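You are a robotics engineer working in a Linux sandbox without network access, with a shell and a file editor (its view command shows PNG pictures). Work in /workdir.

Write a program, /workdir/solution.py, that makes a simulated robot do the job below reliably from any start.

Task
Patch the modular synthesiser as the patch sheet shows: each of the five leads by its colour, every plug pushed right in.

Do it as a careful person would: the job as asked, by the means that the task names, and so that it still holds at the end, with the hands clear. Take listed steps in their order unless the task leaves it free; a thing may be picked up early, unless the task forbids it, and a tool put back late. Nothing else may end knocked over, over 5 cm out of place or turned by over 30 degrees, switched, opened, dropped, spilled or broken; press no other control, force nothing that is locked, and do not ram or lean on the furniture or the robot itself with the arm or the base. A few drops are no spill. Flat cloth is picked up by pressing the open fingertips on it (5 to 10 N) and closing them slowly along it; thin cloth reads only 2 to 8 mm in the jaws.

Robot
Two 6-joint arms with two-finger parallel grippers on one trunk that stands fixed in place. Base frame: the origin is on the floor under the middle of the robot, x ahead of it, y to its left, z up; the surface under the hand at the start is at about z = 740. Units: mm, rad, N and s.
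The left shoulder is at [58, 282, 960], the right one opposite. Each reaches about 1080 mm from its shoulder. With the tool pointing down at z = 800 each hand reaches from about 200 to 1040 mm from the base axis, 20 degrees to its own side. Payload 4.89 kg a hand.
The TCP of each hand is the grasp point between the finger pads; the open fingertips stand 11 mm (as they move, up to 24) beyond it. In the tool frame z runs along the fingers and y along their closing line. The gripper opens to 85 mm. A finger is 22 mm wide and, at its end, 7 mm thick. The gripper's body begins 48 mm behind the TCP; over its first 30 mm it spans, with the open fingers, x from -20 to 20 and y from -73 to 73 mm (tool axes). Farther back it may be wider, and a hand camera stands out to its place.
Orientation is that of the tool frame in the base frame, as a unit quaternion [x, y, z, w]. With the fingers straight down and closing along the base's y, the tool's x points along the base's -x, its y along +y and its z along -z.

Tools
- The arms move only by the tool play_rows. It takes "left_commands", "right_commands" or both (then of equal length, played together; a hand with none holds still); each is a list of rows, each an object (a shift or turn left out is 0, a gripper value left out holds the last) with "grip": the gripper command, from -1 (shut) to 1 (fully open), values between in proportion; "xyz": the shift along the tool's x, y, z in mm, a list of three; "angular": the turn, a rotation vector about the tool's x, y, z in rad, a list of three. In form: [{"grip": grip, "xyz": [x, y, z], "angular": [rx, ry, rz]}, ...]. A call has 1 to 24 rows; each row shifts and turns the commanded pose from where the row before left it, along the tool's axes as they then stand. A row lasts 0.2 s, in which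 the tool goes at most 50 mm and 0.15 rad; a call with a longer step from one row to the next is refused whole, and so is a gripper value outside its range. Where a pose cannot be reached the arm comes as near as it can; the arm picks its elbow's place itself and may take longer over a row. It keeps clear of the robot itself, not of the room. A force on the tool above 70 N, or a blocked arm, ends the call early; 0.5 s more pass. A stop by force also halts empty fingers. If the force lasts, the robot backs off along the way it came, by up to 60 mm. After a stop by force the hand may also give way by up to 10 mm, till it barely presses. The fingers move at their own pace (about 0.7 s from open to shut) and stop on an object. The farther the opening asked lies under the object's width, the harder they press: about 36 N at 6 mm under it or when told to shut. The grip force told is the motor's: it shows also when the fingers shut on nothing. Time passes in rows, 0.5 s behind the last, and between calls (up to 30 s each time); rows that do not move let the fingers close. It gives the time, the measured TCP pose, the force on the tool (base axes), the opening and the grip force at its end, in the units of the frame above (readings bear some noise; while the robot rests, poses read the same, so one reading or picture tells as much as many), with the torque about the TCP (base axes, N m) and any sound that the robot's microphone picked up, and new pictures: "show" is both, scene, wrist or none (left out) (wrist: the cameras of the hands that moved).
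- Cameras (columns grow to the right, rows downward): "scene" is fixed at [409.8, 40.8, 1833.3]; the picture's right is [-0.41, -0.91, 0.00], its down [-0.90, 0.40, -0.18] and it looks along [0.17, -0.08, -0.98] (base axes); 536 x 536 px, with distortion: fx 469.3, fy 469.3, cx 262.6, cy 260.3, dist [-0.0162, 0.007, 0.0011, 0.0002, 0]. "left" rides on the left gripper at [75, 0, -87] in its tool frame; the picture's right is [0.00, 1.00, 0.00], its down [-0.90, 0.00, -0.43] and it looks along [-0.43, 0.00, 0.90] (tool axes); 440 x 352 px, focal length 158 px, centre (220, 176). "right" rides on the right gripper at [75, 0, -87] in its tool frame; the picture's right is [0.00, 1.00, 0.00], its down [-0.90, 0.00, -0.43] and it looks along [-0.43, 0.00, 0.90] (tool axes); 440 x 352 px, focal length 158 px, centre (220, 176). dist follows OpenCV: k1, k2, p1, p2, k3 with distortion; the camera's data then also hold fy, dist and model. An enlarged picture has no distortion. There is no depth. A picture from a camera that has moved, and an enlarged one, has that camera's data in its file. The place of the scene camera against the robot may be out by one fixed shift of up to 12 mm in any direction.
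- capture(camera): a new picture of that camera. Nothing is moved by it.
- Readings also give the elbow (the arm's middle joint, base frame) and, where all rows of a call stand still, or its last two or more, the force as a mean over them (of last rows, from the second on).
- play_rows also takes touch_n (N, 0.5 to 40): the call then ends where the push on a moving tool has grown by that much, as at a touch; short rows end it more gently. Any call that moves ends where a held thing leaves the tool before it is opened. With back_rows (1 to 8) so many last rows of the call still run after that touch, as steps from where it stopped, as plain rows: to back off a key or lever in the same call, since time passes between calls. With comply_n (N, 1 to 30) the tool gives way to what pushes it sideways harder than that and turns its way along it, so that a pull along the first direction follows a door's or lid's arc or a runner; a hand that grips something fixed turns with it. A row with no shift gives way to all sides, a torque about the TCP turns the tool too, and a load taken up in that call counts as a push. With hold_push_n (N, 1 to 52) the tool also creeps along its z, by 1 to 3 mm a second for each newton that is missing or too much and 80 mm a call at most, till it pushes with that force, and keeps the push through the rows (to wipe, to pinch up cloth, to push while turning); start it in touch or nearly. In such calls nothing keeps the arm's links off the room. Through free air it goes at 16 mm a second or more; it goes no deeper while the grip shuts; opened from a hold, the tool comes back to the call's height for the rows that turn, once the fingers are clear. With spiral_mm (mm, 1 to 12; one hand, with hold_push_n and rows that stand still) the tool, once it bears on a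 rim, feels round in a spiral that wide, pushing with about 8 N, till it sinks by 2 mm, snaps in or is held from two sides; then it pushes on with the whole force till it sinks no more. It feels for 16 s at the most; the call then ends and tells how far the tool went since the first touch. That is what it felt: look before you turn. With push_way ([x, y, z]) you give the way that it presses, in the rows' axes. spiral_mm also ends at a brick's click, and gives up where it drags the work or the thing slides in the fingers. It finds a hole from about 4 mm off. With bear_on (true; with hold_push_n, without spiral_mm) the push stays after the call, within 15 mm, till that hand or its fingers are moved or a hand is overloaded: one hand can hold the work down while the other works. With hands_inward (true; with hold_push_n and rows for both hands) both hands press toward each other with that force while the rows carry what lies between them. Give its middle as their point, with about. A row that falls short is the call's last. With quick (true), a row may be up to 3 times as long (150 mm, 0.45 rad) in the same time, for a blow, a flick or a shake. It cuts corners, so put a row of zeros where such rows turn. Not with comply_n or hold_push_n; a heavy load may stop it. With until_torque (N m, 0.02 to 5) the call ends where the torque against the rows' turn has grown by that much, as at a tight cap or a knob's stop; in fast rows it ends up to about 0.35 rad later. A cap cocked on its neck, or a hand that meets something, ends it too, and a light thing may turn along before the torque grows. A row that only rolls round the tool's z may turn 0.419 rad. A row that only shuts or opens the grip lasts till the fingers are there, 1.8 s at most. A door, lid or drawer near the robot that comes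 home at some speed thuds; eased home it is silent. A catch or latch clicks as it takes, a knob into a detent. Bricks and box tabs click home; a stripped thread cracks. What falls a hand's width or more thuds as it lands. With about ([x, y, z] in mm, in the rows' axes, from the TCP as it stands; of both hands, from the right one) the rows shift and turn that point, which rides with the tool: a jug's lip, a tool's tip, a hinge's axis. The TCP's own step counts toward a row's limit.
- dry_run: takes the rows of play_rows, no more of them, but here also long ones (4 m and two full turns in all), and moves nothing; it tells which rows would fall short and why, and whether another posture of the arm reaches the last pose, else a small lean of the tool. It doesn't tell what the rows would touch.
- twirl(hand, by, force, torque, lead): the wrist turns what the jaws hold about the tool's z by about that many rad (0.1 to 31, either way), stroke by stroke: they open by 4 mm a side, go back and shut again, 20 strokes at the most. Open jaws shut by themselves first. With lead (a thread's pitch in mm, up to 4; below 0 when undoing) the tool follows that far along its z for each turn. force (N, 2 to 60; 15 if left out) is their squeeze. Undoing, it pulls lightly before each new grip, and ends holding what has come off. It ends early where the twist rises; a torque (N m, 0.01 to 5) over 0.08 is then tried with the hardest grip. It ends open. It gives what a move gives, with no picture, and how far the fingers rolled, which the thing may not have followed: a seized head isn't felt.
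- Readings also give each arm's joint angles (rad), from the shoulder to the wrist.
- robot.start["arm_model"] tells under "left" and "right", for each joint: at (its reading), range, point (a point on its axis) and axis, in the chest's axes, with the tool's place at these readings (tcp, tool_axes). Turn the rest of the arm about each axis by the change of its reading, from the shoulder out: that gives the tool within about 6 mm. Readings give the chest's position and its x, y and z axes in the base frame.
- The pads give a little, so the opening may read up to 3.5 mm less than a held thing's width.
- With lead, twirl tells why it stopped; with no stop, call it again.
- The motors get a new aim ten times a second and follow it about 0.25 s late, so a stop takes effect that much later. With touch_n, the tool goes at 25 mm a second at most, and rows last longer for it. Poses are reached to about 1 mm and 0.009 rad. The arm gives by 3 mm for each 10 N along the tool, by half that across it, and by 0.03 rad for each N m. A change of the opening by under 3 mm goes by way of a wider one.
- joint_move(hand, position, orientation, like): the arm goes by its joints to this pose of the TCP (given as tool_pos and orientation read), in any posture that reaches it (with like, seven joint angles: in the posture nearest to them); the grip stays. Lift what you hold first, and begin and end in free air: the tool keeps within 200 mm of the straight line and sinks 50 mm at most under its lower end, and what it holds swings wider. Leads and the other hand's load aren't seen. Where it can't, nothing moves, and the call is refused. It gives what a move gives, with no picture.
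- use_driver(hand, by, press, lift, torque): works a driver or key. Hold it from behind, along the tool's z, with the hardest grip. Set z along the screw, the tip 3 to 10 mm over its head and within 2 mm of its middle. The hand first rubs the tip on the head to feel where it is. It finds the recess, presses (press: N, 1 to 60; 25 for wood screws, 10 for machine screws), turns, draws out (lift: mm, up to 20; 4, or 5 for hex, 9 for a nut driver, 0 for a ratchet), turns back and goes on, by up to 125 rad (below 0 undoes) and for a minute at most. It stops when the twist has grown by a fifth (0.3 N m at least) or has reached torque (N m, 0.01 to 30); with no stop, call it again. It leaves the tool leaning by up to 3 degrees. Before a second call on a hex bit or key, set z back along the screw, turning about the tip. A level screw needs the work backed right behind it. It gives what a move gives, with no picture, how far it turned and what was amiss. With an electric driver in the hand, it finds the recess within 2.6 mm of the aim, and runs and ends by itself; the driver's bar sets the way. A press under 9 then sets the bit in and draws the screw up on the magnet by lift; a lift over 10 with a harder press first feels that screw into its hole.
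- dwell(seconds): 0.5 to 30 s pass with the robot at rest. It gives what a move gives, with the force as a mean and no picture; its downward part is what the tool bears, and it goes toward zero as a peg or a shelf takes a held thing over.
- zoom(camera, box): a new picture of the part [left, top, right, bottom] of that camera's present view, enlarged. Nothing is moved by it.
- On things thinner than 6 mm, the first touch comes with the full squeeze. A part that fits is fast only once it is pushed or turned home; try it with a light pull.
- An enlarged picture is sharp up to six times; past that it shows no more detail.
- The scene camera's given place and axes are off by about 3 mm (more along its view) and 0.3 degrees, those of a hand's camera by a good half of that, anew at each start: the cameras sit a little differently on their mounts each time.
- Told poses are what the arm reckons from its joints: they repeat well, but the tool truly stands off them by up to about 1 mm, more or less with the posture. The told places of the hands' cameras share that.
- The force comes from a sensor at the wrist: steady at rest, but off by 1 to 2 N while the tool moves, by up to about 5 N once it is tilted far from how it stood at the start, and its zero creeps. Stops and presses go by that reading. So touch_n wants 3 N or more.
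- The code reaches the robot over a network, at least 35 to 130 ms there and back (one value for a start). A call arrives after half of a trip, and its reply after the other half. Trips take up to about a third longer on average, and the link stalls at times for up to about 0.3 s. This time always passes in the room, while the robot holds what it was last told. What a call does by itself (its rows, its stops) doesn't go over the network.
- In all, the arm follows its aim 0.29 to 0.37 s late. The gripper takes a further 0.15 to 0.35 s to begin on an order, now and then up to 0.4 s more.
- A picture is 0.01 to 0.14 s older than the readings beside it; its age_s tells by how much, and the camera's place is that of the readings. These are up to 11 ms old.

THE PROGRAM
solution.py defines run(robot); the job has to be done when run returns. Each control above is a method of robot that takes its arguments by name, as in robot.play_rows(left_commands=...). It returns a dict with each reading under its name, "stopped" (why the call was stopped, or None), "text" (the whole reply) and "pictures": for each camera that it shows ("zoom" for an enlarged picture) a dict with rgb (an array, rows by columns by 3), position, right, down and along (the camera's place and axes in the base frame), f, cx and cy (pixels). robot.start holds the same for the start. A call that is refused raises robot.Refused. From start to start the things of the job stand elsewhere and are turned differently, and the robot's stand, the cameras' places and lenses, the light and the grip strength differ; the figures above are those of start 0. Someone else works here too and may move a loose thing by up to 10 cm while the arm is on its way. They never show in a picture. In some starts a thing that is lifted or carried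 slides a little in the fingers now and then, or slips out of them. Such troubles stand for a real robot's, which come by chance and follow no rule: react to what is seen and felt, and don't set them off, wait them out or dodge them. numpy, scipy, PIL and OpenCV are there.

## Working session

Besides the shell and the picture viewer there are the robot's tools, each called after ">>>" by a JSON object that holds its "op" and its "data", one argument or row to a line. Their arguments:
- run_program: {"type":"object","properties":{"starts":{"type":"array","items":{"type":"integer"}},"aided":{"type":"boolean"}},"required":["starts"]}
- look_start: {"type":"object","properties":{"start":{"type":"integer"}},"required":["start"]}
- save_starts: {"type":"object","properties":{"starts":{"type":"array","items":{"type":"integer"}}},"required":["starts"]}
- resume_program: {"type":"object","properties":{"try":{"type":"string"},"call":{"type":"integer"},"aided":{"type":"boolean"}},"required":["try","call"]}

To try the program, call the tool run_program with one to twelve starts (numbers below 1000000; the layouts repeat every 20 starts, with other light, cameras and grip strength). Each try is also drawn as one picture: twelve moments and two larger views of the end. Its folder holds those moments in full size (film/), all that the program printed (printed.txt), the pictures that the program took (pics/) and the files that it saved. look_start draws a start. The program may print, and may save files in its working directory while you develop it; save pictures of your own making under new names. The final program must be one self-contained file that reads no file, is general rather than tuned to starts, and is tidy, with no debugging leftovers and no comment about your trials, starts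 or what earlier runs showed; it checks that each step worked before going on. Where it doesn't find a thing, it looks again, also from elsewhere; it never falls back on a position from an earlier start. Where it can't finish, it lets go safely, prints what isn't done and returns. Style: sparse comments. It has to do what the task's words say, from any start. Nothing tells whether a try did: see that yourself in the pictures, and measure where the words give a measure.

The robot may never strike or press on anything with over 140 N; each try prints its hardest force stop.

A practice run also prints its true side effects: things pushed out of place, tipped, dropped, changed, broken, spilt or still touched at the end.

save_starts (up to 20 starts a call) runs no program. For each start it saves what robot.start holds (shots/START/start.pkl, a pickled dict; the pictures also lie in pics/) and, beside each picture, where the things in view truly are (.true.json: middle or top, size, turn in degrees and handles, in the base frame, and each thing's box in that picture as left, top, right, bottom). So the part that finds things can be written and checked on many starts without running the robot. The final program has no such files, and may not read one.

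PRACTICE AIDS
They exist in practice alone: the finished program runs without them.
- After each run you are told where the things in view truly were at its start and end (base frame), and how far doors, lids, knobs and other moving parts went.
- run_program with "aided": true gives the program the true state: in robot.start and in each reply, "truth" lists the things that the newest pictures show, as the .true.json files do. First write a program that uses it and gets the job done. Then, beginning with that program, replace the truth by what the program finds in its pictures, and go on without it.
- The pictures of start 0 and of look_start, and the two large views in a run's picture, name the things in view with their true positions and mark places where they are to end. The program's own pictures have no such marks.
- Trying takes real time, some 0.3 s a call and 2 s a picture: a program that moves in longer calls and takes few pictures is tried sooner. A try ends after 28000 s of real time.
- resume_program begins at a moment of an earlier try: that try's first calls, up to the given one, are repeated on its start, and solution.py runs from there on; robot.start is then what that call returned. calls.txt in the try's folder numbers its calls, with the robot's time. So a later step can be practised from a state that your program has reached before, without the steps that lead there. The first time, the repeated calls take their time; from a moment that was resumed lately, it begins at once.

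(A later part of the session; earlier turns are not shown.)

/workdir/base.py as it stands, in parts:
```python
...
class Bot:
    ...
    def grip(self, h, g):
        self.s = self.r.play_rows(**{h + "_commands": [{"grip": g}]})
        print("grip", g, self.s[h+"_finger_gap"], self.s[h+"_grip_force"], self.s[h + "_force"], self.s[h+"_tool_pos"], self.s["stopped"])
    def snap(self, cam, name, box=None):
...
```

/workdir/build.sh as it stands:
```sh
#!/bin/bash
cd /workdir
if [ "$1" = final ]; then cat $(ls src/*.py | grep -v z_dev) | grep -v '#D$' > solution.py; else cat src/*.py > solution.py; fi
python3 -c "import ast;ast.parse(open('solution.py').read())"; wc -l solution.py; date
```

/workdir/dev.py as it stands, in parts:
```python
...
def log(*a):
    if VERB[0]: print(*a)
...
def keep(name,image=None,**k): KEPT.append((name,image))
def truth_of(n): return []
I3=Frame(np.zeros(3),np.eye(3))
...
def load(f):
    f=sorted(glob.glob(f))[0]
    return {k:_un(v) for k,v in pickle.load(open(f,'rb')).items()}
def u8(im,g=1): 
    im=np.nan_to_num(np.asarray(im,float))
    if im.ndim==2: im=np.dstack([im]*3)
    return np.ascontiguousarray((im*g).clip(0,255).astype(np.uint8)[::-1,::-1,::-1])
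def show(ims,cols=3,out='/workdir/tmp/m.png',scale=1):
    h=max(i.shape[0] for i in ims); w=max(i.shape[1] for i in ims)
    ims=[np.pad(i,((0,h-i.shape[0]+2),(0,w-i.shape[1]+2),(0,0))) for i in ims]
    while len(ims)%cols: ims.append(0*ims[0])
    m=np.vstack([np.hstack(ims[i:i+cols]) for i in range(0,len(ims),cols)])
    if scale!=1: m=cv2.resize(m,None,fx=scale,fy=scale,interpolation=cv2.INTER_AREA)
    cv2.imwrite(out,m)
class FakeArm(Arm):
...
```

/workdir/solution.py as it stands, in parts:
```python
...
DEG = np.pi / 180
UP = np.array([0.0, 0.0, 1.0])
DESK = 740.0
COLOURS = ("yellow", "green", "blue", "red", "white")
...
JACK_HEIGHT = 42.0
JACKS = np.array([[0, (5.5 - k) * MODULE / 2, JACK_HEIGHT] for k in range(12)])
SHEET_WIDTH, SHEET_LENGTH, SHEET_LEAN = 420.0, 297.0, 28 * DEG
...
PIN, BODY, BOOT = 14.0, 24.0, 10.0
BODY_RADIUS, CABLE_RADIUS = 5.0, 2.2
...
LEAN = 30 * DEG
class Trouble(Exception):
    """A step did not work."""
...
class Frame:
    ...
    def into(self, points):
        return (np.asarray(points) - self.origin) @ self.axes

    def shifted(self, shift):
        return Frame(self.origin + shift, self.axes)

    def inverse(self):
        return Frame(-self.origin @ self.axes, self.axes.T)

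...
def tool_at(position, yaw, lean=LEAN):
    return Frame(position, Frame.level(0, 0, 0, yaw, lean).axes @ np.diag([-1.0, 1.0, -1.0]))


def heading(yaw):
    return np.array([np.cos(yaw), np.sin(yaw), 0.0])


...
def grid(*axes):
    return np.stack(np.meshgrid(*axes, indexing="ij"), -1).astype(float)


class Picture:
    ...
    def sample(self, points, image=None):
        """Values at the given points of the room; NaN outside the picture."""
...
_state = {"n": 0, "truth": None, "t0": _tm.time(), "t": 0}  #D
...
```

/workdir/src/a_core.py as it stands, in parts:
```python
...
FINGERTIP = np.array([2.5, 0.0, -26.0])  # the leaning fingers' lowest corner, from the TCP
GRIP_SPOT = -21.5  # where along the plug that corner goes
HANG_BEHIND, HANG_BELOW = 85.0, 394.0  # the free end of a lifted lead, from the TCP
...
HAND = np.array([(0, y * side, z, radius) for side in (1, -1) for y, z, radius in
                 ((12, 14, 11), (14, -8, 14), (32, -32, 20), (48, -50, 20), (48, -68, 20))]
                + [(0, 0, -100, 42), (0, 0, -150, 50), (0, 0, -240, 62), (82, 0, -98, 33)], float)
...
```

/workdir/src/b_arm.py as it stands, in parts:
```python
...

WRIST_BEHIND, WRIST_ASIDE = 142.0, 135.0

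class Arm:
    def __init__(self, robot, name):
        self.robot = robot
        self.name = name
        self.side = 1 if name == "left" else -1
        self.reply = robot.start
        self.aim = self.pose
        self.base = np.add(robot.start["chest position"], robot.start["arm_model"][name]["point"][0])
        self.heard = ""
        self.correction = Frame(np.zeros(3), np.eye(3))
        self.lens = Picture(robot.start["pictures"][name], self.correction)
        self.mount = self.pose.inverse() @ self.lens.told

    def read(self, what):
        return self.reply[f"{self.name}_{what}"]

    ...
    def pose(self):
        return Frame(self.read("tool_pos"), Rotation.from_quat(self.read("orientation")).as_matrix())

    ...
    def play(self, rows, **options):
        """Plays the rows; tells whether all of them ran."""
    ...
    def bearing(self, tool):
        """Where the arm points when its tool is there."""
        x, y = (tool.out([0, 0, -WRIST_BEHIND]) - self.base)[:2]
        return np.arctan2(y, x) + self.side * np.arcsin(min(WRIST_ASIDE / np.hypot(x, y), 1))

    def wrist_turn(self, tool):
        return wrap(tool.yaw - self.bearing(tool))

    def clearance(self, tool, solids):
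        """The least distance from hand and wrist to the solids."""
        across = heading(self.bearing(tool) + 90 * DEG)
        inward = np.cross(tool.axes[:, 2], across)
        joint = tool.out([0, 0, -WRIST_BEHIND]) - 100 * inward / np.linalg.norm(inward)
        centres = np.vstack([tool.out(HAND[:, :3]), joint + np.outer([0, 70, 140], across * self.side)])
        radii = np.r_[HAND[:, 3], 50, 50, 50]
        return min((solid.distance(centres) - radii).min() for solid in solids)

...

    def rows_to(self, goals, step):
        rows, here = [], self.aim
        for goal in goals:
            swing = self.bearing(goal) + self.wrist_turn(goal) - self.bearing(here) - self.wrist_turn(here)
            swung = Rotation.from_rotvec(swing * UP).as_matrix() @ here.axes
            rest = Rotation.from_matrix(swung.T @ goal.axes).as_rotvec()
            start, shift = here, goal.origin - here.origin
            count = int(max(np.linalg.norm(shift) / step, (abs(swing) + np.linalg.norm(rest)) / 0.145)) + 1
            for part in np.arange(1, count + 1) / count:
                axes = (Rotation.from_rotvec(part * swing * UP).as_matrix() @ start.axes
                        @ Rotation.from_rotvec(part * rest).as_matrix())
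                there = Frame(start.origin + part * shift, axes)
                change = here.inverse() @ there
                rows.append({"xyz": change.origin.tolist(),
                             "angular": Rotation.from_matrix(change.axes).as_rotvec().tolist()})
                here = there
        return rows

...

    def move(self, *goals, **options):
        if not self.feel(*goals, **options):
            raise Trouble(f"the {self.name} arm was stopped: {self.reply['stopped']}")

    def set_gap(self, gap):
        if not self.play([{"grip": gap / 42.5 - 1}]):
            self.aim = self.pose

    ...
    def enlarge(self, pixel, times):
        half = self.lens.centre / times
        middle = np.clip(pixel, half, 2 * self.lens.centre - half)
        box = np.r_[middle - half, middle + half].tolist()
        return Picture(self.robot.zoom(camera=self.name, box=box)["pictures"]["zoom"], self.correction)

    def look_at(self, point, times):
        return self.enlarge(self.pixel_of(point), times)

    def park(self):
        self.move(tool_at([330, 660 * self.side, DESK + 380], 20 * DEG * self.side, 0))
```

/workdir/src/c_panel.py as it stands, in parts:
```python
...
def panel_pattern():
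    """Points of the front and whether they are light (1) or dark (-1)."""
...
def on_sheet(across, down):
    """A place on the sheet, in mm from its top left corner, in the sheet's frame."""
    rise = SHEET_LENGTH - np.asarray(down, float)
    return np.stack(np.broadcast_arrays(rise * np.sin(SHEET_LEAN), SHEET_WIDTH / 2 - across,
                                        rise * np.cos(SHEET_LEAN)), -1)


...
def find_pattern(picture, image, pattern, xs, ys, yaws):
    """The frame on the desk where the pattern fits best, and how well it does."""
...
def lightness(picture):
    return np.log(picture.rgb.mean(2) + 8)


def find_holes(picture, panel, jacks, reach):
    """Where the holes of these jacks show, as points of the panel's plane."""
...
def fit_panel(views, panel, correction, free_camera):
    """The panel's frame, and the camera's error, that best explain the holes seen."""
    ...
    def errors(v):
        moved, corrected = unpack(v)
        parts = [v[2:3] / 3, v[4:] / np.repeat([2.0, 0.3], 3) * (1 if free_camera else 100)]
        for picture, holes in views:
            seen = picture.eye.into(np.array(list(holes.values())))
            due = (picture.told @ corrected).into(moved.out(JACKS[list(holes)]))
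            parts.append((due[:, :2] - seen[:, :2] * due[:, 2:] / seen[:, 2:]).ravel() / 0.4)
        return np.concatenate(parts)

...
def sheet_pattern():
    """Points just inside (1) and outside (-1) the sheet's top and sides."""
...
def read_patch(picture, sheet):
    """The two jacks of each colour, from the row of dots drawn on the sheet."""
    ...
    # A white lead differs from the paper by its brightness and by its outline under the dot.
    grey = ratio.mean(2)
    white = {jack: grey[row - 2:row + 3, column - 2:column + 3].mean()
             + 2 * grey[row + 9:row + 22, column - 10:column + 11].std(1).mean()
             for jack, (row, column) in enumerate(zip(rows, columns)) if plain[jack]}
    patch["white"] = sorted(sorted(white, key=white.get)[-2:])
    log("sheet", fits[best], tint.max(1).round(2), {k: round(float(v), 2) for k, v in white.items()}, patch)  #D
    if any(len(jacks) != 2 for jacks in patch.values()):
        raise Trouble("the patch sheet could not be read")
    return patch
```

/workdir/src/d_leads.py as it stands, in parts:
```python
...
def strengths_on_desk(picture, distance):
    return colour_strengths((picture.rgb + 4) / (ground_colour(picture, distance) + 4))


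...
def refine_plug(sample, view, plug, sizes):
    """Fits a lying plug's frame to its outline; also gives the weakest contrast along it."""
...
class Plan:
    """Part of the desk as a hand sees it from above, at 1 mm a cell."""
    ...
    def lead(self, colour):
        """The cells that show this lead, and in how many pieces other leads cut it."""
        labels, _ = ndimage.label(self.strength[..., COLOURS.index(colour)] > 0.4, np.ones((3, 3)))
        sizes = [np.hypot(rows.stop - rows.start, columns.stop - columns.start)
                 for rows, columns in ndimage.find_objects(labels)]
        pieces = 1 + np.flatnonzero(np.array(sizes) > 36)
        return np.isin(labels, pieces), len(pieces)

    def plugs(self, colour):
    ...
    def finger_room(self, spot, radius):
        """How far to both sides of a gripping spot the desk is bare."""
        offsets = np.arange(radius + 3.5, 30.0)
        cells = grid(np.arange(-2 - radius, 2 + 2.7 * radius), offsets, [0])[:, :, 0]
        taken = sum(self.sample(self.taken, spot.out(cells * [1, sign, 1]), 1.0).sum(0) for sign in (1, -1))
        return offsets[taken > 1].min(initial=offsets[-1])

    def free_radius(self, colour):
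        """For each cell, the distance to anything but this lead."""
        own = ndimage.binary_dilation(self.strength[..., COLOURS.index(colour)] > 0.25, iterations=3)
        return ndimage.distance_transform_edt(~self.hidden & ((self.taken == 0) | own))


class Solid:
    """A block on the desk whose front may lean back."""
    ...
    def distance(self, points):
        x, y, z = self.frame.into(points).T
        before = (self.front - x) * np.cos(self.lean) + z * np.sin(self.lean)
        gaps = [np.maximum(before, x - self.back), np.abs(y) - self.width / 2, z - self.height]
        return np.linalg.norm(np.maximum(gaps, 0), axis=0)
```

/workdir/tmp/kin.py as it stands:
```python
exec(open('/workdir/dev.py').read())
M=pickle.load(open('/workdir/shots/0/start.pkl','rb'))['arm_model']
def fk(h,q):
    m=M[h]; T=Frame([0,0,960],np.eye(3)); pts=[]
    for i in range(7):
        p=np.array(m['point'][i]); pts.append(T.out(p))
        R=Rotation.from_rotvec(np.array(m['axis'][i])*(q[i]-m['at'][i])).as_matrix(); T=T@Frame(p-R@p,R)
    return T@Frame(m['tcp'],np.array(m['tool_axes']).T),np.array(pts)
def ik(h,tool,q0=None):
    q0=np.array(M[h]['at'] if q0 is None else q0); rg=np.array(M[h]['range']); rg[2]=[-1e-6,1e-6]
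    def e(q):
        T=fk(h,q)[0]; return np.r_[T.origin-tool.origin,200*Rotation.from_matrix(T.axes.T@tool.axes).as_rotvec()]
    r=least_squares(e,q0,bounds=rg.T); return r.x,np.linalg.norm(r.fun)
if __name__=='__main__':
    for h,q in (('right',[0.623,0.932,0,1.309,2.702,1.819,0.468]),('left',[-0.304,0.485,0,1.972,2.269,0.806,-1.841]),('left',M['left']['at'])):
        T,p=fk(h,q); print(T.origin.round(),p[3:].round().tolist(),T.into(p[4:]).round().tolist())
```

```bash
cd /workdir; python3 - <<'E'
p='src/b_arm.py'; s=open(p).read()
s=s.replace("WRIST_BEHIND, WRIST_ASIDE = 142.0, 135.0","WRIST_BEHIND, WRIST_ASIDE, WRIST_LINK, ARM_LENGTH = 242.0, 134.0, 100.0, 817.0")
a=s.index("    def clearance(self"); b=s.index("    def rows_to")
s=s[:a]+'''    def forearm_end(self, tool):
        """Points along the joint between forearm and wrist, ending in the forearm."""
        across = heading(self.bearing(tool) + 90 * DEG)
        inward = np.cross(across, tool.axes[:, 2])
        joint = tool.out([0, 0, -WRIST_BEHIND]) + WRIST_LINK * inward / np.linalg.norm(inward)
        return joint + np.outer([0, 0.5, 1], across * self.side * WRIST_ASIDE)

    def clearance(self, tool, solids):
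        centres = np.vstack([tool.out(HAND[:, :3]), self.forearm_end(tool)])
        radii = np.r_[HAND[:, 3], 50, 50, 50]
        return min((solid.distance(centres) - radii).min() for solid in solids)

    def reaches(self, tool):
        stretch = np.linalg.norm(self.forearm_end(tool)[-1] - self.base)
        return 200 < stretch < ARM_LENGTH - 20 and abs(self.wrist_turn(tool)) < 160 * DEG

'''+s[b:]
open(p,'w').write(s)
p='src/c_panel.py'; s=open(p).read()
s=s.replace("parts = [v[2:3] / 3, v[4:]","parts = [v[:4] / [5, 5, 3, 1], v[4:]")
s=s.replace("seen = picture.eye.into(np.array(list(holes.values())))","seen = picture.eye.into(np.reshape(list(holes.values()), (-1, 3)))")
open(p,'w').write(s)
E
cat > src/y_job.py <<'E'


# ---------------------------------------------------------------- the job

class Job:
    def __init__(self, robot):
        self.arm, self.idle = Arm(robot, "left"), Arm(robot, "right")
        self.calibrated = set()
        self.panel = self.sheet = self.held = None
        self.patch = {}
        self.seated = set()
        self.failed = []

    @property
    def solids(self):
        return [Solid(self.panel, -14, 112, 390, 144), Solid(self.sheet, 0, 195, SHEET_WIDTH, 265, SHEET_LEAN)]

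    def facing(self, x, y, z, lean=LEAN, yaw=0.0):
        """A pose of the tool, given in the panel's frame."""
        return tool_at(self.panel.out([x, y, z]), self.panel.yaw + yaw, lean)

    def travel(self, goal, **options):
        """Goes to a pose, over the top where the straight way isn't free."""
        arm = self.arm
        for height in (0, 140, 240, 340):
            ends = [end.shifted(UP * max(DESK + height - end.origin[2], 0)) for end in (arm.aim, goal)]
            if all(arm.clearance(pose, self.solids) > 12 for pose in arm.steps(*ends, 30)):
                break
        arm.move(*ends, goal, **options)

    def swap_arms(self):
        self.travel(self.arm.rest)
        self.arm, self.idle = self.idle, self.arm
        if self.arm.name not in self.calibrated:
            self.find_panel()
            self.calibrate()

    # ------------------------------------------------------------ looking

    def find_panel(self):
        arm = self.arm
        for x, y, z in ((430, 40, 330), (360, 140 * arm.side, 400), (480, -60 * arm.side, 340)):
            arm.move(arm.aim.shifted(UP * max(DESK + 200 - arm.aim.origin[2], 0)),
                     tool_at([x, y, DESK + z], 0), settle=1)
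            picture = arm.look_at([x + 230, y, DESK + 70], 1.3)
            panel, match = find_pattern(picture, lightness(picture), panel_pattern(), np.arange(450, 900, 10),
                                        np.arange(-280, 360, 8), np.arange(-28, 29, 4) * DEG)
            keep("wide", picture.rgb, picture=picture)  #D
            log("panel", panel.out([50, 0, 0]).round(1), round(panel.yaw / DEG, 1), round(match, 2), truth_of("modular"))  #D
            if match > 0.7:
                self.panel = panel
                return
        raise Trouble("the synthesiser was not found")

    def calibrate(self):
        """Measures the panel, and how the camera sits on the hand, from several sides."""
        arm, views = self.arm, []
        for x, y, z, lean, yaw in ((-100, 0, 170, 45, 0), (-95, 115, 140, 30, -35), (-95, 0, 155, 12, 0),
                                   (-95, -115, 140, 30, 35), (-90, 0, 130, 55, 0)):
            arm.move(self.facing(x, y, z, lean * DEG, yaw * DEG), settle=1)
            picture = arm.look_at(self.panel.out([0, y / 2, JACK_HEIGHT]), 2.5)
            holes = find_holes(picture, self.panel, range(12), 10)
            if len(holes) < 2:
                raise Trouble("the jacks were not seen")
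            views.append((picture, holes))
        self.panel, arm.correction = fit_panel(views, self.panel, arm.correction, True)
        self.calibrated.add(arm.name)

    def read_sheet(self):
        arm = self.arm
        for x, y, z in ((-30, 0, 400), (-60, 90, 430), (-60, -90, 430), (-130, 0, 460)):
            arm.move(self.facing(x, y, z, 40 * DEG), settle=1)
            picture = arm.look_at(self.panel.out([250, y, 190]), 1.4)
            near = self.panel.out([110, 0, 0])
            sheet, match = find_pattern(picture, np.log(picture.rgb[..., 2] + 8), sheet_pattern(),
                                        near[0] + np.arange(-40, 240, 8), near[1] + np.arange(-280, 280, 8),
                                        np.arange(-24, 25, 4) * DEG)
            log("sheet", sheet.origin.round(), round(sheet.yaw / DEG, 1), round(match, 2))  #D
            if match < 0.55:
                continue
            picture = arm.look_at(sheet.out(on_sheet(SHEET_WIDTH / 2, 85)), 2.0)
            keep("sheet", picture.rgb, picture=picture, sheet=sheet)  #D
            try:
                self.patch, self.sheet = read_patch(picture, sheet), sheet
                return
            except Trouble:
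                continue
        raise Trouble("the patch sheet could not be read")

    def survey(self, shift=0.0):
        """A plan of the working arm's side of the desk and of the middle."""
        arm = self.arm
        self.travel(self.facing(-35 + shift, (270 + shift) * arm.side, 480, 0), gap=85, settle=1)
        sides = sorted([-230 * arm.side, 560 * arm.side])
        return Plan(arm, self.panel, self.solids, (-400, sides[0]), (310, sides[1]))

    # ------------------------------------------------------------ choosing a hold

    def holds(self, plan, colour):
        """The places to take this lead by, as (merit, is it a plug, frame)."""
        strands = plan.strands(colour)
        options = []
        if len(strands) < 8:
            return options
        spots = [(True, plug @ Frame.level(GRIP_SPOT, 0, 0, 0)) for plug in plan.plugs(colour)]
        if len(strands) > 25:
            spots += [(False, strand @ Frame.level(0, 0, 0, turn)) for strand in strands for turn in (0, np.pi)]
        for is_plug, spot in spots:
            tool = self.tool_for(spot)
            room = plan.finger_room(spot, BODY_RADIUS if is_plug else CABLE_RADIUS)
            clearance = self.arm.clearance(tool, self.solids)
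            if is_plug: log("  hold", spot.origin.round(), "room", room, "clear", round(clearance), "turn", round(self.arm.wrist_turn(tool) / DEG), self.arm.reaches(tool))  #D
            if room < (18 if is_plug else 14) or clearance < 6 or not self.arm.reaches(tool):
                continue
            tried = sum(np.hypot(*(spot.origin - place)[:2]) < 15 for place in self.failed)
            merit = (room / 15 + min(clearance, 40) / 25 - abs(self.arm.wrist_turn(tool)) / 3 - 4 * tried
                     + (5 if is_plug else 0))
            options.append((merit, is_plug, spot))
        return options

    @staticmethod
    def tool_for(spot):
        """The pose in which the fingertips touch the desk at this spot."""
        foot = Frame.level(*spot.origin[:2], DESK, spot.yaw)
        return tool_at(foot.out(-FINGERTIP), spot.yaw)

    # ------------------------------------------------------------ picking up

    def pinch(self, spot, radius):
        arm = self.arm
        tool = self.tool_for(spot)
        self.failed.append(spot.origin)
        arm.move(tool.shifted(UP * 22), gap=2 * radius + 7)
        if arm.feel(tool.shifted(UP * 6), step=5.5, touch_n=6):
            arm.feel(tool.shifted(UP * -6), step=1.5, touch_n=4)
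        height = arm.pose.origin[2] - tool.origin[2]
        log("touch height", round(height, 1))  #D
        if height > 2.8:
            arm.move(arm.aim.shifted(UP * 40))
            raise Trouble("something lies under the fingers")
        arm.set_gap(0)
        if not radius < arm.gap < 2 * radius + 1.5:
            raise Trouble(f"the fingers closed to {arm.gap} mm")
        self.failed.pop()

    def take_plug(self, colour, spot):
        arm = self.arm
        plug = spot @ Frame.level(-GRIP_SPOT, 0, 0, 0)
        self.travel(self.tool_for(spot).shifted(UP * 70), gap=40, settle=1)
        picture = arm.look_at(spot.origin, 4.5)
        view = spot.origin - picture.eye.origin
        strength = strengths_on_desk(picture, np.linalg.norm(view))[..., COLOURS.index(colour)].copy()
        keep("close", picture.rgb, picture=picture, plug=plug, colour=colour)  #D
        plug, contrast = refine_plug(lambda points: picture.sample(points, strength), view, plug, [1.5, 0.6, 0.15])
        log("close", colour, plug.out([-10, 0, 0]).round(1), round(plug.yaw / DEG, 1), round(contrast, 2), truth_of(colour + " patch plug"))  #D
        if contrast < 0.25:
            raise Trouble(f"the {colour} plug is not where it was seen")
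        spot = plug @ Frame.level(GRIP_SPOT, 0, 0, 0)
        self.pinch(spot, BODY_RADIUS)
        level = Frame.level(*arm.pose.origin, arm.pose.yaw)
        ahead = level.into(plug.origin)[0]
        self.held = arm.pose.inverse() @ level @ Frame.level(ahead, 0, FINGERTIP[2] + BODY_RADIUS, 0)
        self.inhand(colour, "h0")  #D
        arm.move(arm.aim.shifted(UP * 70), step=25)
        self.check_held()

    def inhand(self, colour, name):  #D
        plug = self.arm.pose @ self.held  #D
        picture = self.arm.look_at(plug.out([-12, 0, 0]), 6)  #D
        keep(name, picture.rgb, picture=picture, plug=plug, colour=colour, tool=self.arm.pose, panel=self.panel)  #D
        log("inhand", [(plug.into(c).round(1) + [10, 0, 0], round(y - plug.yaw / DEG), t) for c, y, t in truth_of(colour + " patch plug") if np.linalg.norm(plug.into(c)) < 28])  #D

    def check_held(self):
        if self.arm.gap < 2:
            raise Trouble("the lead slipped out of the fingers")

    # ------------------------------------------------------------ laying leads out

    def hoist(self, top):
        """Lifts the held lead until it hangs free, and brings it to the top pose."""
        arm = self.arm
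        x, y, _ = self.panel.into(arm.aim.origin)
        up = arm.aim.shifted(UP * 110)
        for part in (0.0, 0.3, 0.6, 1.0):
            out = self.facing(min(x - 60, -40), y, 450)
            out = out.shifted(part * (top.origin - out.origin))
            if arm.reaches(out):
                break
        arm.move(up, out, step=35)
        self.check_held()
        arm.move(top, step=30, settle=2)
        self.check_held()

    def lay_out(self, plan, colour, jack, other):
        """Lays the free plug of the held lead on bare desk, within the lead's length of the jack."""
        arm = self.arm
        free = plan.free_radius(colour)
        natural = np.sign(jack - other)
        options = []
        for x, aside in grid(np.arange(-300, -180, 20), np.arange(-260, 261, 20)).reshape(-1, 2):
            way, y = np.sign(aside), JACKS[jack, 1] + aside
            top = self.facing(x + HANG_BEHIND, y, 450)
            low = self.facing(x + HANG_BEHIND, y - way * 200, HANG_BELOW - 190)
            if abs(aside) >= 140 and np.hypot(x, aside) < 350 and arm.reaches(top) and arm.reaches(low):
                room = plan.sample(free, self.panel.out([[x, y - way * 30, 0]]))[0]
                merit = min(room, 70) + 25 * (way == natural) - abs(x + 250) / 8 - abs(abs(aside) - 220) / 8
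                options.append((merit, top, low, self.panel.out([x, y - way * 24, 0])))
        if not options:
            raise Trouble(f"no place for the {colour} lead is in reach")
        merit, top, low, place = max(options, key=lambda option: option[0])
        self.hoist(top)
        log("hanging", truth_of(colour + " patch plug") if arm.enlarge([220, 176], 1) else 0)  #D
        arm.move(top.shifted(UP * (HANG_BELOW - 450)), low, step=22)
        log("lay", round(merit), place.round(), truth_of(colour + " patch plug") if arm.enlarge([220, 176], 1) else 0)  #D
        self.check_held()
        return place

    def fetch(self, plan, colour, spot):
        """Takes a lead whose plugs are hemmed in by its cable, and lays it in the open."""
        arm = self.arm
        free = plan.free_radius(colour)
        options = []
        for x, y in grid(np.arange(-320, -140, 20), np.arange(60, 320, 20) * arm.side).reshape(-1, 2):
            top, low = self.facing(x, y, 450), self.facing(x, y - 340 * arm.side, 36)
            if arm.reaches(top) and arm.reaches(low):
                room = plan.sample(free, np.linspace(top.origin, low.origin, 12))
                options.append((room.clip(0, 100).mean() - abs(x + 240) / 20, top, low))
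        if not options:
            raise Trouble(f"no place for the {colour} lead is in reach")
        _, top, low = max(options, key=lambda option: option[0])
        self.travel(self.tool_for(spot).shifted(UP * 70), gap=20)
        self.pinch(spot, CABLE_RADIUS)
        arm.move(arm.aim.shifted(UP * 70), step=25)
        self.hoist(top)
        arm.move(top.shifted(UP * -80), low, step=28)
        self.let_go()

    def let_go(self):
        arm = self.arm
        self.held = None
        arm.set_gap(arm.gap + 8)
        arm.move(arm.aim @ Frame.level(0, 0, -60, 0), step=20)

    def put_down(self):
        """Sets whatever the hand holds on the desk, and clears the hand."""
        arm = self.arm
        self.held = None
        if arm.read("grip_force") < 5 or arm.gap < 1.5:
            return
        if arm.pose.origin[2] > DESK + 45:
            x, y, z = self.panel.into(arm.pose.origin)
            x = min(x, -170)
            arm.move(self.facing(x, y, z + 10), self.facing(x, y, 45), step=20)
        self.let_go()

    # ------------------------------------------------------------ plugging in

    def at_jack(self, jack, back, up=0.0):
        return self.panel @ Frame.level(*(JACKS[jack] + [-back, 0, up]), 0) @ self.held.inverse()

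    def check_panel(self, jack):
        arm = self.arm
        picture = arm.look_at(self.panel.out(JACKS[jack]), 2.5)
        keep("jacks", picture.rgb, picture=picture, panel=self.panel, jack=jack, seated=self.seated)  #D
        holes = find_holes(picture, self.panel, set(range(12)) - self.seated, 6)
        self.panel, _ = fit_panel([(picture, holes)], self.panel, arm.correction, False)

    def plug_in(self, colour, jack):
        arm = self.arm
        arm.move(self.at_jack(jack, 45, 45), step=25, settle=1)
        self.check_held()
        self.check_panel(jack)
        self.inhand(colour, "h1")  #D
        arm.move(self.at_jack(jack, PIN + 8, 8), self.at_jack(jack, PIN + 4), step=20, settle=1)
        self.inhand(colour, "h2")  #D
        inward = self.panel.axes[:, 0]
        rest, arm.heard = arm.force, ""
        if not arm.feel(self.at_jack(jack, PIN - 6), step=2, touch_n=8):
            arm.feel(settle=2, hold_push_n=12, spiral_mm=4, push_way=(inward @ arm.aim.axes).tolist())
            arm.aim = arm.pose
            beyond = 4
        else:
            beyond = 13
        for _ in range(4):
            arm.move(arm.aim.shifted(inward * beyond), step=2.5)
            push = (rest - arm.force) @ inward
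            log("push", round(push, 1), self.panel.into((arm.pose @ self.held).origin).round(1) - JACKS[jack], "tcp", self.panel.into(arm.pose.origin)[0].round(1), arm.heard)  #D
            if push > 16:
                break
            beyond = 2
        snapped = "snap" in arm.heard
        arm.move(Frame(arm.pose.origin, arm.aim.axes))
        self.let_go()
        if not snapped or "pop" in arm.heard:
            raise Trouble(f"the {colour} plug did not snap in")
        self.seated.add(jack)

    # ------------------------------------------------------------ the steps

    def reaches_jack(self, jack):
        return self.arm.reaches(self.facing(-15, JACKS[jack, 1], 90))

    def begin_lead(self, colours):
        """Plugs in one end of the lead that is easiest to get; False if this arm finds none."""
        plan = self.survey()
        options = []
        for colour in colours:
            covered = 3 * (plan.lead(colour)[1] - 1)
            options += [(merit - covered, colour, *hold) for merit, *hold in self.holds(plan, colour)]
        if not options:
            return False
        merit, colour, is_plug, spot = max(options, key=lambda option: option[0])
        log("== begin", colour, is_plug, round(merit, 1), spot.origin.round(), round(spot.yaw / DEG))  #D
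        jacks = sorted(self.patch[colour], key=lambda jack: (not self.reaches_jack(jack), -jack * self.arm.side))
        if not is_plug:
            self.fetch(plan, colour, spot)
            return True
        self.take_plug(colour, spot)
        self.laid = self.lay_out(plan, colour, *jacks)
        self.plug_in(colour, jacks[0])
        return True

    def finish_lead(self, colour):
        jack, = set(self.patch[colour]) - self.seated
        log("== finish", colour, jack)  #D
        if not self.reaches_jack(jack):
            self.swap_arms()
        x, y, _ = self.panel.into(self.laid)
        self.travel(self.facing(x + 50, y, 280, 0), gap=85, settle=1)
        plan = Plan(self.arm, self.panel, self.solids, (x - 120, y - 150), (x + 120, y + 150))
        holds = [hold for hold in self.holds(plan, colour) if hold[1]]
        if not holds:
            holds = [hold for hold in self.holds(self.survey(), colour) if hold[1]]
        if not holds:
            raise Trouble(f"the free {colour} plug cannot be taken")
        self.take_plug(colour, max(holds, key=lambda hold: hold[0])[2])
        self.plug_in(colour, jack)

    def open_colours(self):
        return [colour for colour in COLOURS if not self.seated.issuperset(self.patch.get(colour, [None]))]

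    def work(self):
        self.idle.move(self.idle.rest)
        self.find_panel()
        self.read_sheet()
        self.calibrate()
        troubles = 0
        while self.open_colours() and troubles < 4:
            begun = [colour for colour in self.open_colours() if self.seated & set(self.patch[colour])]
            try:
                if begun:
                    self.finish_lead(begun[0])
                elif not self.begin_lead(self.open_colours()):
                    troubles += 1
                    self.swap_arms()
            except Trouble as trouble:
                log("!! TROUBLE", trouble)  #D
                troubles += 1
                self.put_down()
        for y in (90, -60):  #D
            for x, z, lean in ((-40, 170, 10), (-90, 150, 30)):  #D
                self.travel(self.facing(x, y, z, lean * DEG), gap=85, settle=1)  #D
                picture = self.arm.look_at(self.panel.out([-20, y, JACK_HEIGHT]), 3)  #D
                keep("final", picture.rgb, picture=picture, panel=self.panel)  #D
        self.survey()  #D
        log("END", self.open_colours(), [(t["name"][0], *(self.panel.into(t["centre"]) / [1, 30.5, 1] * [1, -1, 1] + [10, 5.5, -42]).round(1).tolist()) for t in _state["truth"] or [] if "plug" in t["name"]])  #D
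        self.travel(self.arm.rest)


def run(robot):
    job = Job(robot)
    try:
        job.work()
    except Trouble as trouble:
        print(f"Stopped: {trouble}.")
    if job.open_colours():
        print("Not patched:", ", ".join(job.open_colours()))
E
python3 - <<'E'
p='/workdir/src/b_arm.py'; s=open(p).read()
a=s.index("    def rows_to"); b=s.index("    def move(self")
s=s[:a]+'''    def steps(self, start, goal, step):
        """Poses along the way, swinging round on the side that the wrist allows."""
        swing = self.bearing(goal) + self.wrist_turn(goal) - self.bearing(start) - self.wrist_turn(start)
        swung = Rotation.from_rotvec(swing * UP).as_matrix() @ start.axes
        tilt = Rotation.from_matrix(swung.T @ goal.axes).as_rotvec()
        shift = goal.origin - start.origin
        count = np.ceil(max(np.linalg.norm(shift) / step, (abs(swing) + np.linalg.norm(tilt)) / 0.145) - 1e-6)
        return [Frame(start.origin + part * shift,
                      Rotation.from_rotvec(part * swing * UP).as_matrix() @ start.axes
                      @ Rotation.from_rotvec(part * tilt).as_matrix())
                for part in np.arange(1, count + 1) / max(count, 1)]

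    def feel(self, *goals, step=48.0, settle=0, gap=None, **options):
        """Moves through the goals; tells whether it got there without a stop."""
        rows, here = [], self.aim
        for goal in goals:
            for there in self.steps(here, goal, step):
                change = here.inverse() @ there
                rows.append({"xyz": change.origin.tolist(),
                             "angular": Rotation.from_matrix(change.axes).as_rotvec().tolist()})
                here = there
        rows += [{"xyz": [0.0, 0.0, 0.0]} for _ in range(settle or not rows)]
        if gap is not None:
            rows[0]["grip"] = gap / 42.5 - 1
        arrived = self.play(rows, **options)
        self.aim = here if arrived else self.pose
        return arrived

'''+s[b:]
s=s[:s.index("\n    def park")]
s=s.replace('''        self.heard = ""
''','''        self.rest = tool_at([330, 660 * self.side, DESK + 380], 20 * DEG * self.side, 0)
        self.heard = ""
''',1)
open(p,'w').write(s)
E
cat > tmp/t4.py <<'E'
exec(open('/workdir/tmp/kin.py').read().split("if __name__")[0])
rng=np.random.default_rng(0)
for h in ('left','right'):
    a=FakeArm(I3,[],h); bad=0;n=0;mx=0;dt=0
    for i in range(150):
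        t=tool_at([rng.uniform(280,900),rng.uniform(-350,500)*a.side,rng.choice([766,850,1190])],rng.uniform(-3,3))
        if not a.reaches(t): continue
        q0=np.array(M[h]['at']); q0[0]=-a.side*a.bearing(t); q0[6]=a.side*a.wrist_turn(t)
        q,e=ik(h,t,q0); n+=1
        if e>1: bad+=1; print(h,t.origin.round(),round(t.yaw/DEG),q.round(2),round(e))
        else: mx=max(mx,np.linalg.norm(fk(h,q)[1][4]-a.forearm_end(t)[-1])); dt=max(dt,abs(q[6]-q0[6]))
    print(h,n,bad,mx,dt)
E
python3 tmp/t4.py; ./build.sh
```

```text
left [ 675. -121.  766.] -166 [ 0.46  1.26  0.    0.5   1.35  1.24 -2.51] 2
left [ 627. -105.  850.] 109 [0.66 1.15 0.   0.49 1.2  1.85 2.63] 1
left [ 359. -287. 1190.] -148 [ 0.83  0.69  0.    0.56  1.16  1.05 -1.77] 1
left [777.  59. 766.] 108 [0.41 1.25 0.   0.54 1.43 1.95 2.36] 1
left 99 4 7.0292774852562365 0.07196625343654484
right [ 824. -161.  850.] -107 [0.28 1.14 0.   0.55 1.39 2.   2.23] 1
right [510. 311. 850.] 160 [ 0.73  1.17  0.    0.51  1.43  1.11 -2.11] 2
right 107 2 7.0753937535557645 0.07205003734261362
980 solution.py
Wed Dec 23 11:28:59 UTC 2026
```

>>> {"op": "run_program", "data": {
  "starts": [0,3,10,13],
  "aided": true
}}

```text
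start 0: the program ran to its end; ended at 435 s after 374 calls; force stops 0; side effects: none; picture: runs/008_start0/film.png
truly, at the start (base frame, mm): yellow patch lead middle [543.0, -167.0, 742.0]; yellow patch plug middle [647.0, -121.0, 745.0], turned 104.0 degrees; yellow patch plug middle [657.0, -157.0, 745.0], turned 104.0 degrees; green patch lead middle [644.0, 392.0, 742.0]; green patch plug middle [754.0, 366.0, 745.0], turned 68.0 degrees; green patch plug middle [740.0, 331.0, 745.0], turned 68.0 degrees; blue patch lead middle [594.0, -343.0, 742.0]; blue patch plug middle [704.0, -374.0, 745.0], turned 65.0 degrees; blue patch plug middle [688.0, -408.0, 745.0], turned 65.0 degrees; red patch lead middle [538.0, 253.0, 742.0]; red patch plug middle [641.0, 302.0, 745.0], turned 106.0 degrees; red patch plug middle [651.0, 265.0, 745.0], turned 106.0 degrees; white patch lead middle [740.0, -215.0, 742.0]; white patch plug middle [843.0, -265.0, 745.0], turned 54.0 degrees; white patch plug middle [821.0, -296.0, 745.0], turned 54.0 degrees; modular synthesiser middle [784.0, 34.0, 812.0], turned -84.0 degrees
truly, at the end (base frame, mm): yellow patch lead middle [607.0, 149.0, 770.0]; yellow patch plug middle [716.0, 134.0, 782.0], turned 96.0 degrees; yellow patch plug middle [709.0, 195.0, 782.0], turned -84.0 degrees; green patch lead middle [610.0, 110.0, 760.0]; green patch plug middle [713.0, 164.0, 782.0], turned 96.0 degrees; green patch plug middle [722.0, 73.0, 782.0], turned 96.0 degrees; blue patch lead middle [627.0, 11.0, 768.0]; blue patch plug middle [735.0, -48.0, 782.0], turned -84.0 degrees; blue patch plug middle [719.0, 104.0, 782.0], turned 96.0 degrees; red patch lead middle [619.0, 13.0, 768.0]; red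 patch plug middle [729.0, 13.0, 782.0], turned 96.0 degrees; red patch plug middle [725.0, 43.0, 782.0], turned -84.0 degrees; white patch lead middle [629.0, -59.0, 767.0]; white patch plug middle [738.0, -78.0, 782.0], turned -81.0 degrees; white patch plug middle [732.0, -18.0, 782.0], turned 96.0 degrees

start 3: the program ran to its end; ended at 125 s after 158 calls; force stops 0; side effects: none; picture: runs/008_start3/film.png
truly, at the start (base frame, mm): yellow patch lead middle [615.0, -141.0, 742.0]; yellow patch plug middle [714.0, -133.0, 745.0], turned 109.0 degrees; yellow patch plug middle [727.0, -169.0, 745.0], turned 109.0 degrees; green patch lead middle [520.0, 536.0, 742.0]; green patch plug middle [627.0, 496.0, 745.0], turned 60.0 degrees; green patch plug middle [608.0, 463.0, 745.0], turned 60.0 degrees; blue patch lead middle [539.0, -216.0, 745.0]; blue patch plug middle [645.0, -261.0, 745.0], turned 58.0 degrees; blue patch plug middle [621.0, -292.0, 745.0], turned 56.0 degrees; red patch lead middle [507.0, 407.0, 742.0]; red patch plug middle [611.0, 362.0, 745.0], turned 76.0 degrees; white patch lead middle [554.0, -241.0, 743.0]; white patch plug middle [637.0, -162.0, 746.0], turned 122.0 degrees; white patch plug middle [659.0, -196.0, 745.0], turned 124.0 degrees; modular synthesiser middle [632.0, 129.0, 812.0], turned -80.0 degrees
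truly, at the end (base frame, mm): yellow patch lead middle [615.0, -141.0, 742.0]; yellow patch plug middle [714.0, -133.0, 745.0], turned 109.0 degrees; yellow patch plug middle [727.0, -169.0, 745.0], turned 109.0 degrees; green patch lead middle [451.0, 182.0, 751.0]; green patch plug middle [539.0, 266.0, 745.0], turned 117.0 degrees; green patch plug middle [569.0, 165.0, 782.0], turned 99.0 degrees; blue patch lead middle [539.0, -216.0, 745.0]; blue patch plug middle [645.0, -261.0, 745.0], turned 58.0 degrees; blue patch plug middle [621.0, -292.0, 745.0], turned 56.0 degrees; red patch lead middle [507.0, 407.0, 742.0]; red patch plug middle [611.0, 362.0, 745.0], turned 76.0 degrees; white patch lead middle [554.0, -241.0, 743.0]; white patch plug middle [637.0, -162.0, 746.0], turned 122.0 degrees; white patch plug middle [659.0, -196.0, 745.0], turned 124.0 degrees; red mixer knob middle [490.0, 665.0, 749.0], turned -156.0 degrees; blue mixer knob middle [490.0, 612.0, 749.0], turned -147.0 degrees
Not patched: yellow, green, blue, red, white

start 10: the program ran to its end; ended at 490 s after 449 calls; force stops 1, the hardest at 70 N; side effects: none; picture: runs/008_start10/film.png
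truly, at the start (base frame, mm): yellow patch lead middle [520.0, -251.0, 744.0]; yellow patch plug middle [634.0, -243.0, 745.0], turned 86.0 degrees; yellow patch plug middle [631.0, -264.0, 745.0], turned 91.0 degrees; green patch lead middle [619.0, 332.0, 742.0]; green patch plug middle [732.0, 320.0, 745.0], turned 74.0 degrees; green patch plug middle [722.0, 284.0, 745.0], turned 74.0 degrees; blue patch lead middle [625.0, -323.0, 742.0]; blue patch plug middle [733.0, -352.0, 745.0], turned 66.0 degrees; blue patch plug middle [722.0, -386.0, 745.0], turned 66.0 degrees; red patch lead middle [536.0, 239.0, 742.0]; red patch plug middle [649.0, 252.0, 745.0], turned 87.0 degrees; red patch plug middle [647.0, 214.0, 745.0], turned 87.0 degrees; white patch lead middle [603.0, -267.0, 744.0]; white patch plug middle [716.0, -267.0, 745.0], turned 84.0 degrees; white patch plug middle [715.0, -280.0, 745.0], turned 90.0 degrees; modular synthesiser middle [644.0, -18.0, 812.0], turned -84.0 degrees
truly, at the end (base frame, mm): yellow patch lead middle [470.0, 100.0, 771.0]; yellow patch plug middle [579.0, 84.0, 782.0], turned 95.0 degrees; yellow patch plug middle [573.0, 144.0, 782.0], turned -85.0 degrees; green patch lead middle [472.0, 61.0, 760.0]; green patch plug middle [576.0, 114.0, 782.0], turned 95.0 degrees; green patch plug middle [584.0, 23.0, 782.0], turned 95.0 degrees; blue patch lead middle [488.0, -37.0, 767.0]; blue patch plug middle [595.0, -98.0, 782.0], turned -85.0 degrees; blue patch plug middle [581.0, 53.0, 782.0], turned 95.0 degrees; red patch lead middle [480.0, -33.0, 768.0]; red patch plug middle [590.0, -38.0, 782.0], turned 95.0 degrees; red patch plug middle [587.0, -7.0, 782.0], turned -85.0 degrees; white patch lead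 middle [486.0, -102.0, 763.0]; white patch plug middle [598.0, -129.0, 782.0], turned -85.0 degrees; white patch plug middle [592.0, -68.0, 782.0], turned -85.0 degrees; red mixer knob middle [490.0, 515.0, 749.0], turned -156.0 degrees

start 13: the program ran to its end; ended at 444 s after 427 calls; force stops 0; side effects: none; picture: runs/008_start13/film.png
truly, at the start (base frame, mm): yellow patch lead middle [507.0, -144.0, 742.0]; yellow patch plug middle [621.0, -137.0, 745.0], turned 84.0 degrees; yellow patch plug middle [616.0, -175.0, 745.0], turned 84.0 degrees; green patch lead middle [501.0, 366.0, 742.0]; green patch plug middle [579.0, 449.0, 745.0], turned 127.0 degrees; green patch plug middle [602.0, 418.0, 745.0], turned 127.0 degrees; blue patch lead middle [453.0, -359.0, 742.0]; blue patch plug middle [553.0, -305.0, 745.0], turned 109.0 degrees; blue patch plug middle [566.0, -341.0, 745.0], turned 109.0 degrees; red patch lead middle [655.0, 368.0, 742.0]; red patch plug middle [761.0, 336.0, 745.0], turned 64.0 degrees; white patch lead middle [550.0, -261.0, 742.0]; white patch plug middle [654.0, -215.0, 745.0], turned 105.0 degrees; white patch plug middle [663.0, -251.0, 745.0], turned 105.0 degrees; modular synthesiser middle [640.0, 82.0, 812.0], turned -91.0 degrees
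truly, at the end (base frame, mm): yellow patch lead middle [445.0, 236.0, 752.0]; yellow patch plug middle [582.0, 250.0, 782.0], turned -90.0 degrees; green patch lead middle [476.0, 180.0, 766.0]; green patch plug middle [581.0, 128.0, 782.0], turned 89.0 degrees; green patch plug middle [582.0, 220.0, 782.0], turned -91.0 degrees; blue patch lead middle [476.0, 84.0, 763.0]; blue patch plug middle [581.0, 158.0, 782.0], turned 90.0 degrees; blue patch plug middle [580.0, 6.0, 782.0], turned 89.0 degrees; red patch lead middle [476.0, 87.0, 770.0]; red patch plug middle [580.0, 67.0, 782.0], turned 89.0 degrees; red patch plug middle [581.0, 98.0, 782.0], turned -91.0 degrees; white patch lead middle [470.0, 8.0, 762.0]; white patch plug middle [580.0, 37.0, 782.0], turned 89.0 degrees; white patch plug middle [579.0, -24.0, 782.0], turned 89.0 degrees; red mixer knob middle [490.0, 615.0, 749.0], turned -156.0 degrees; blue mixer knob middle [490.0, 562.0, 749.0], turned -147.0 degrees
Not patched: yellow
```

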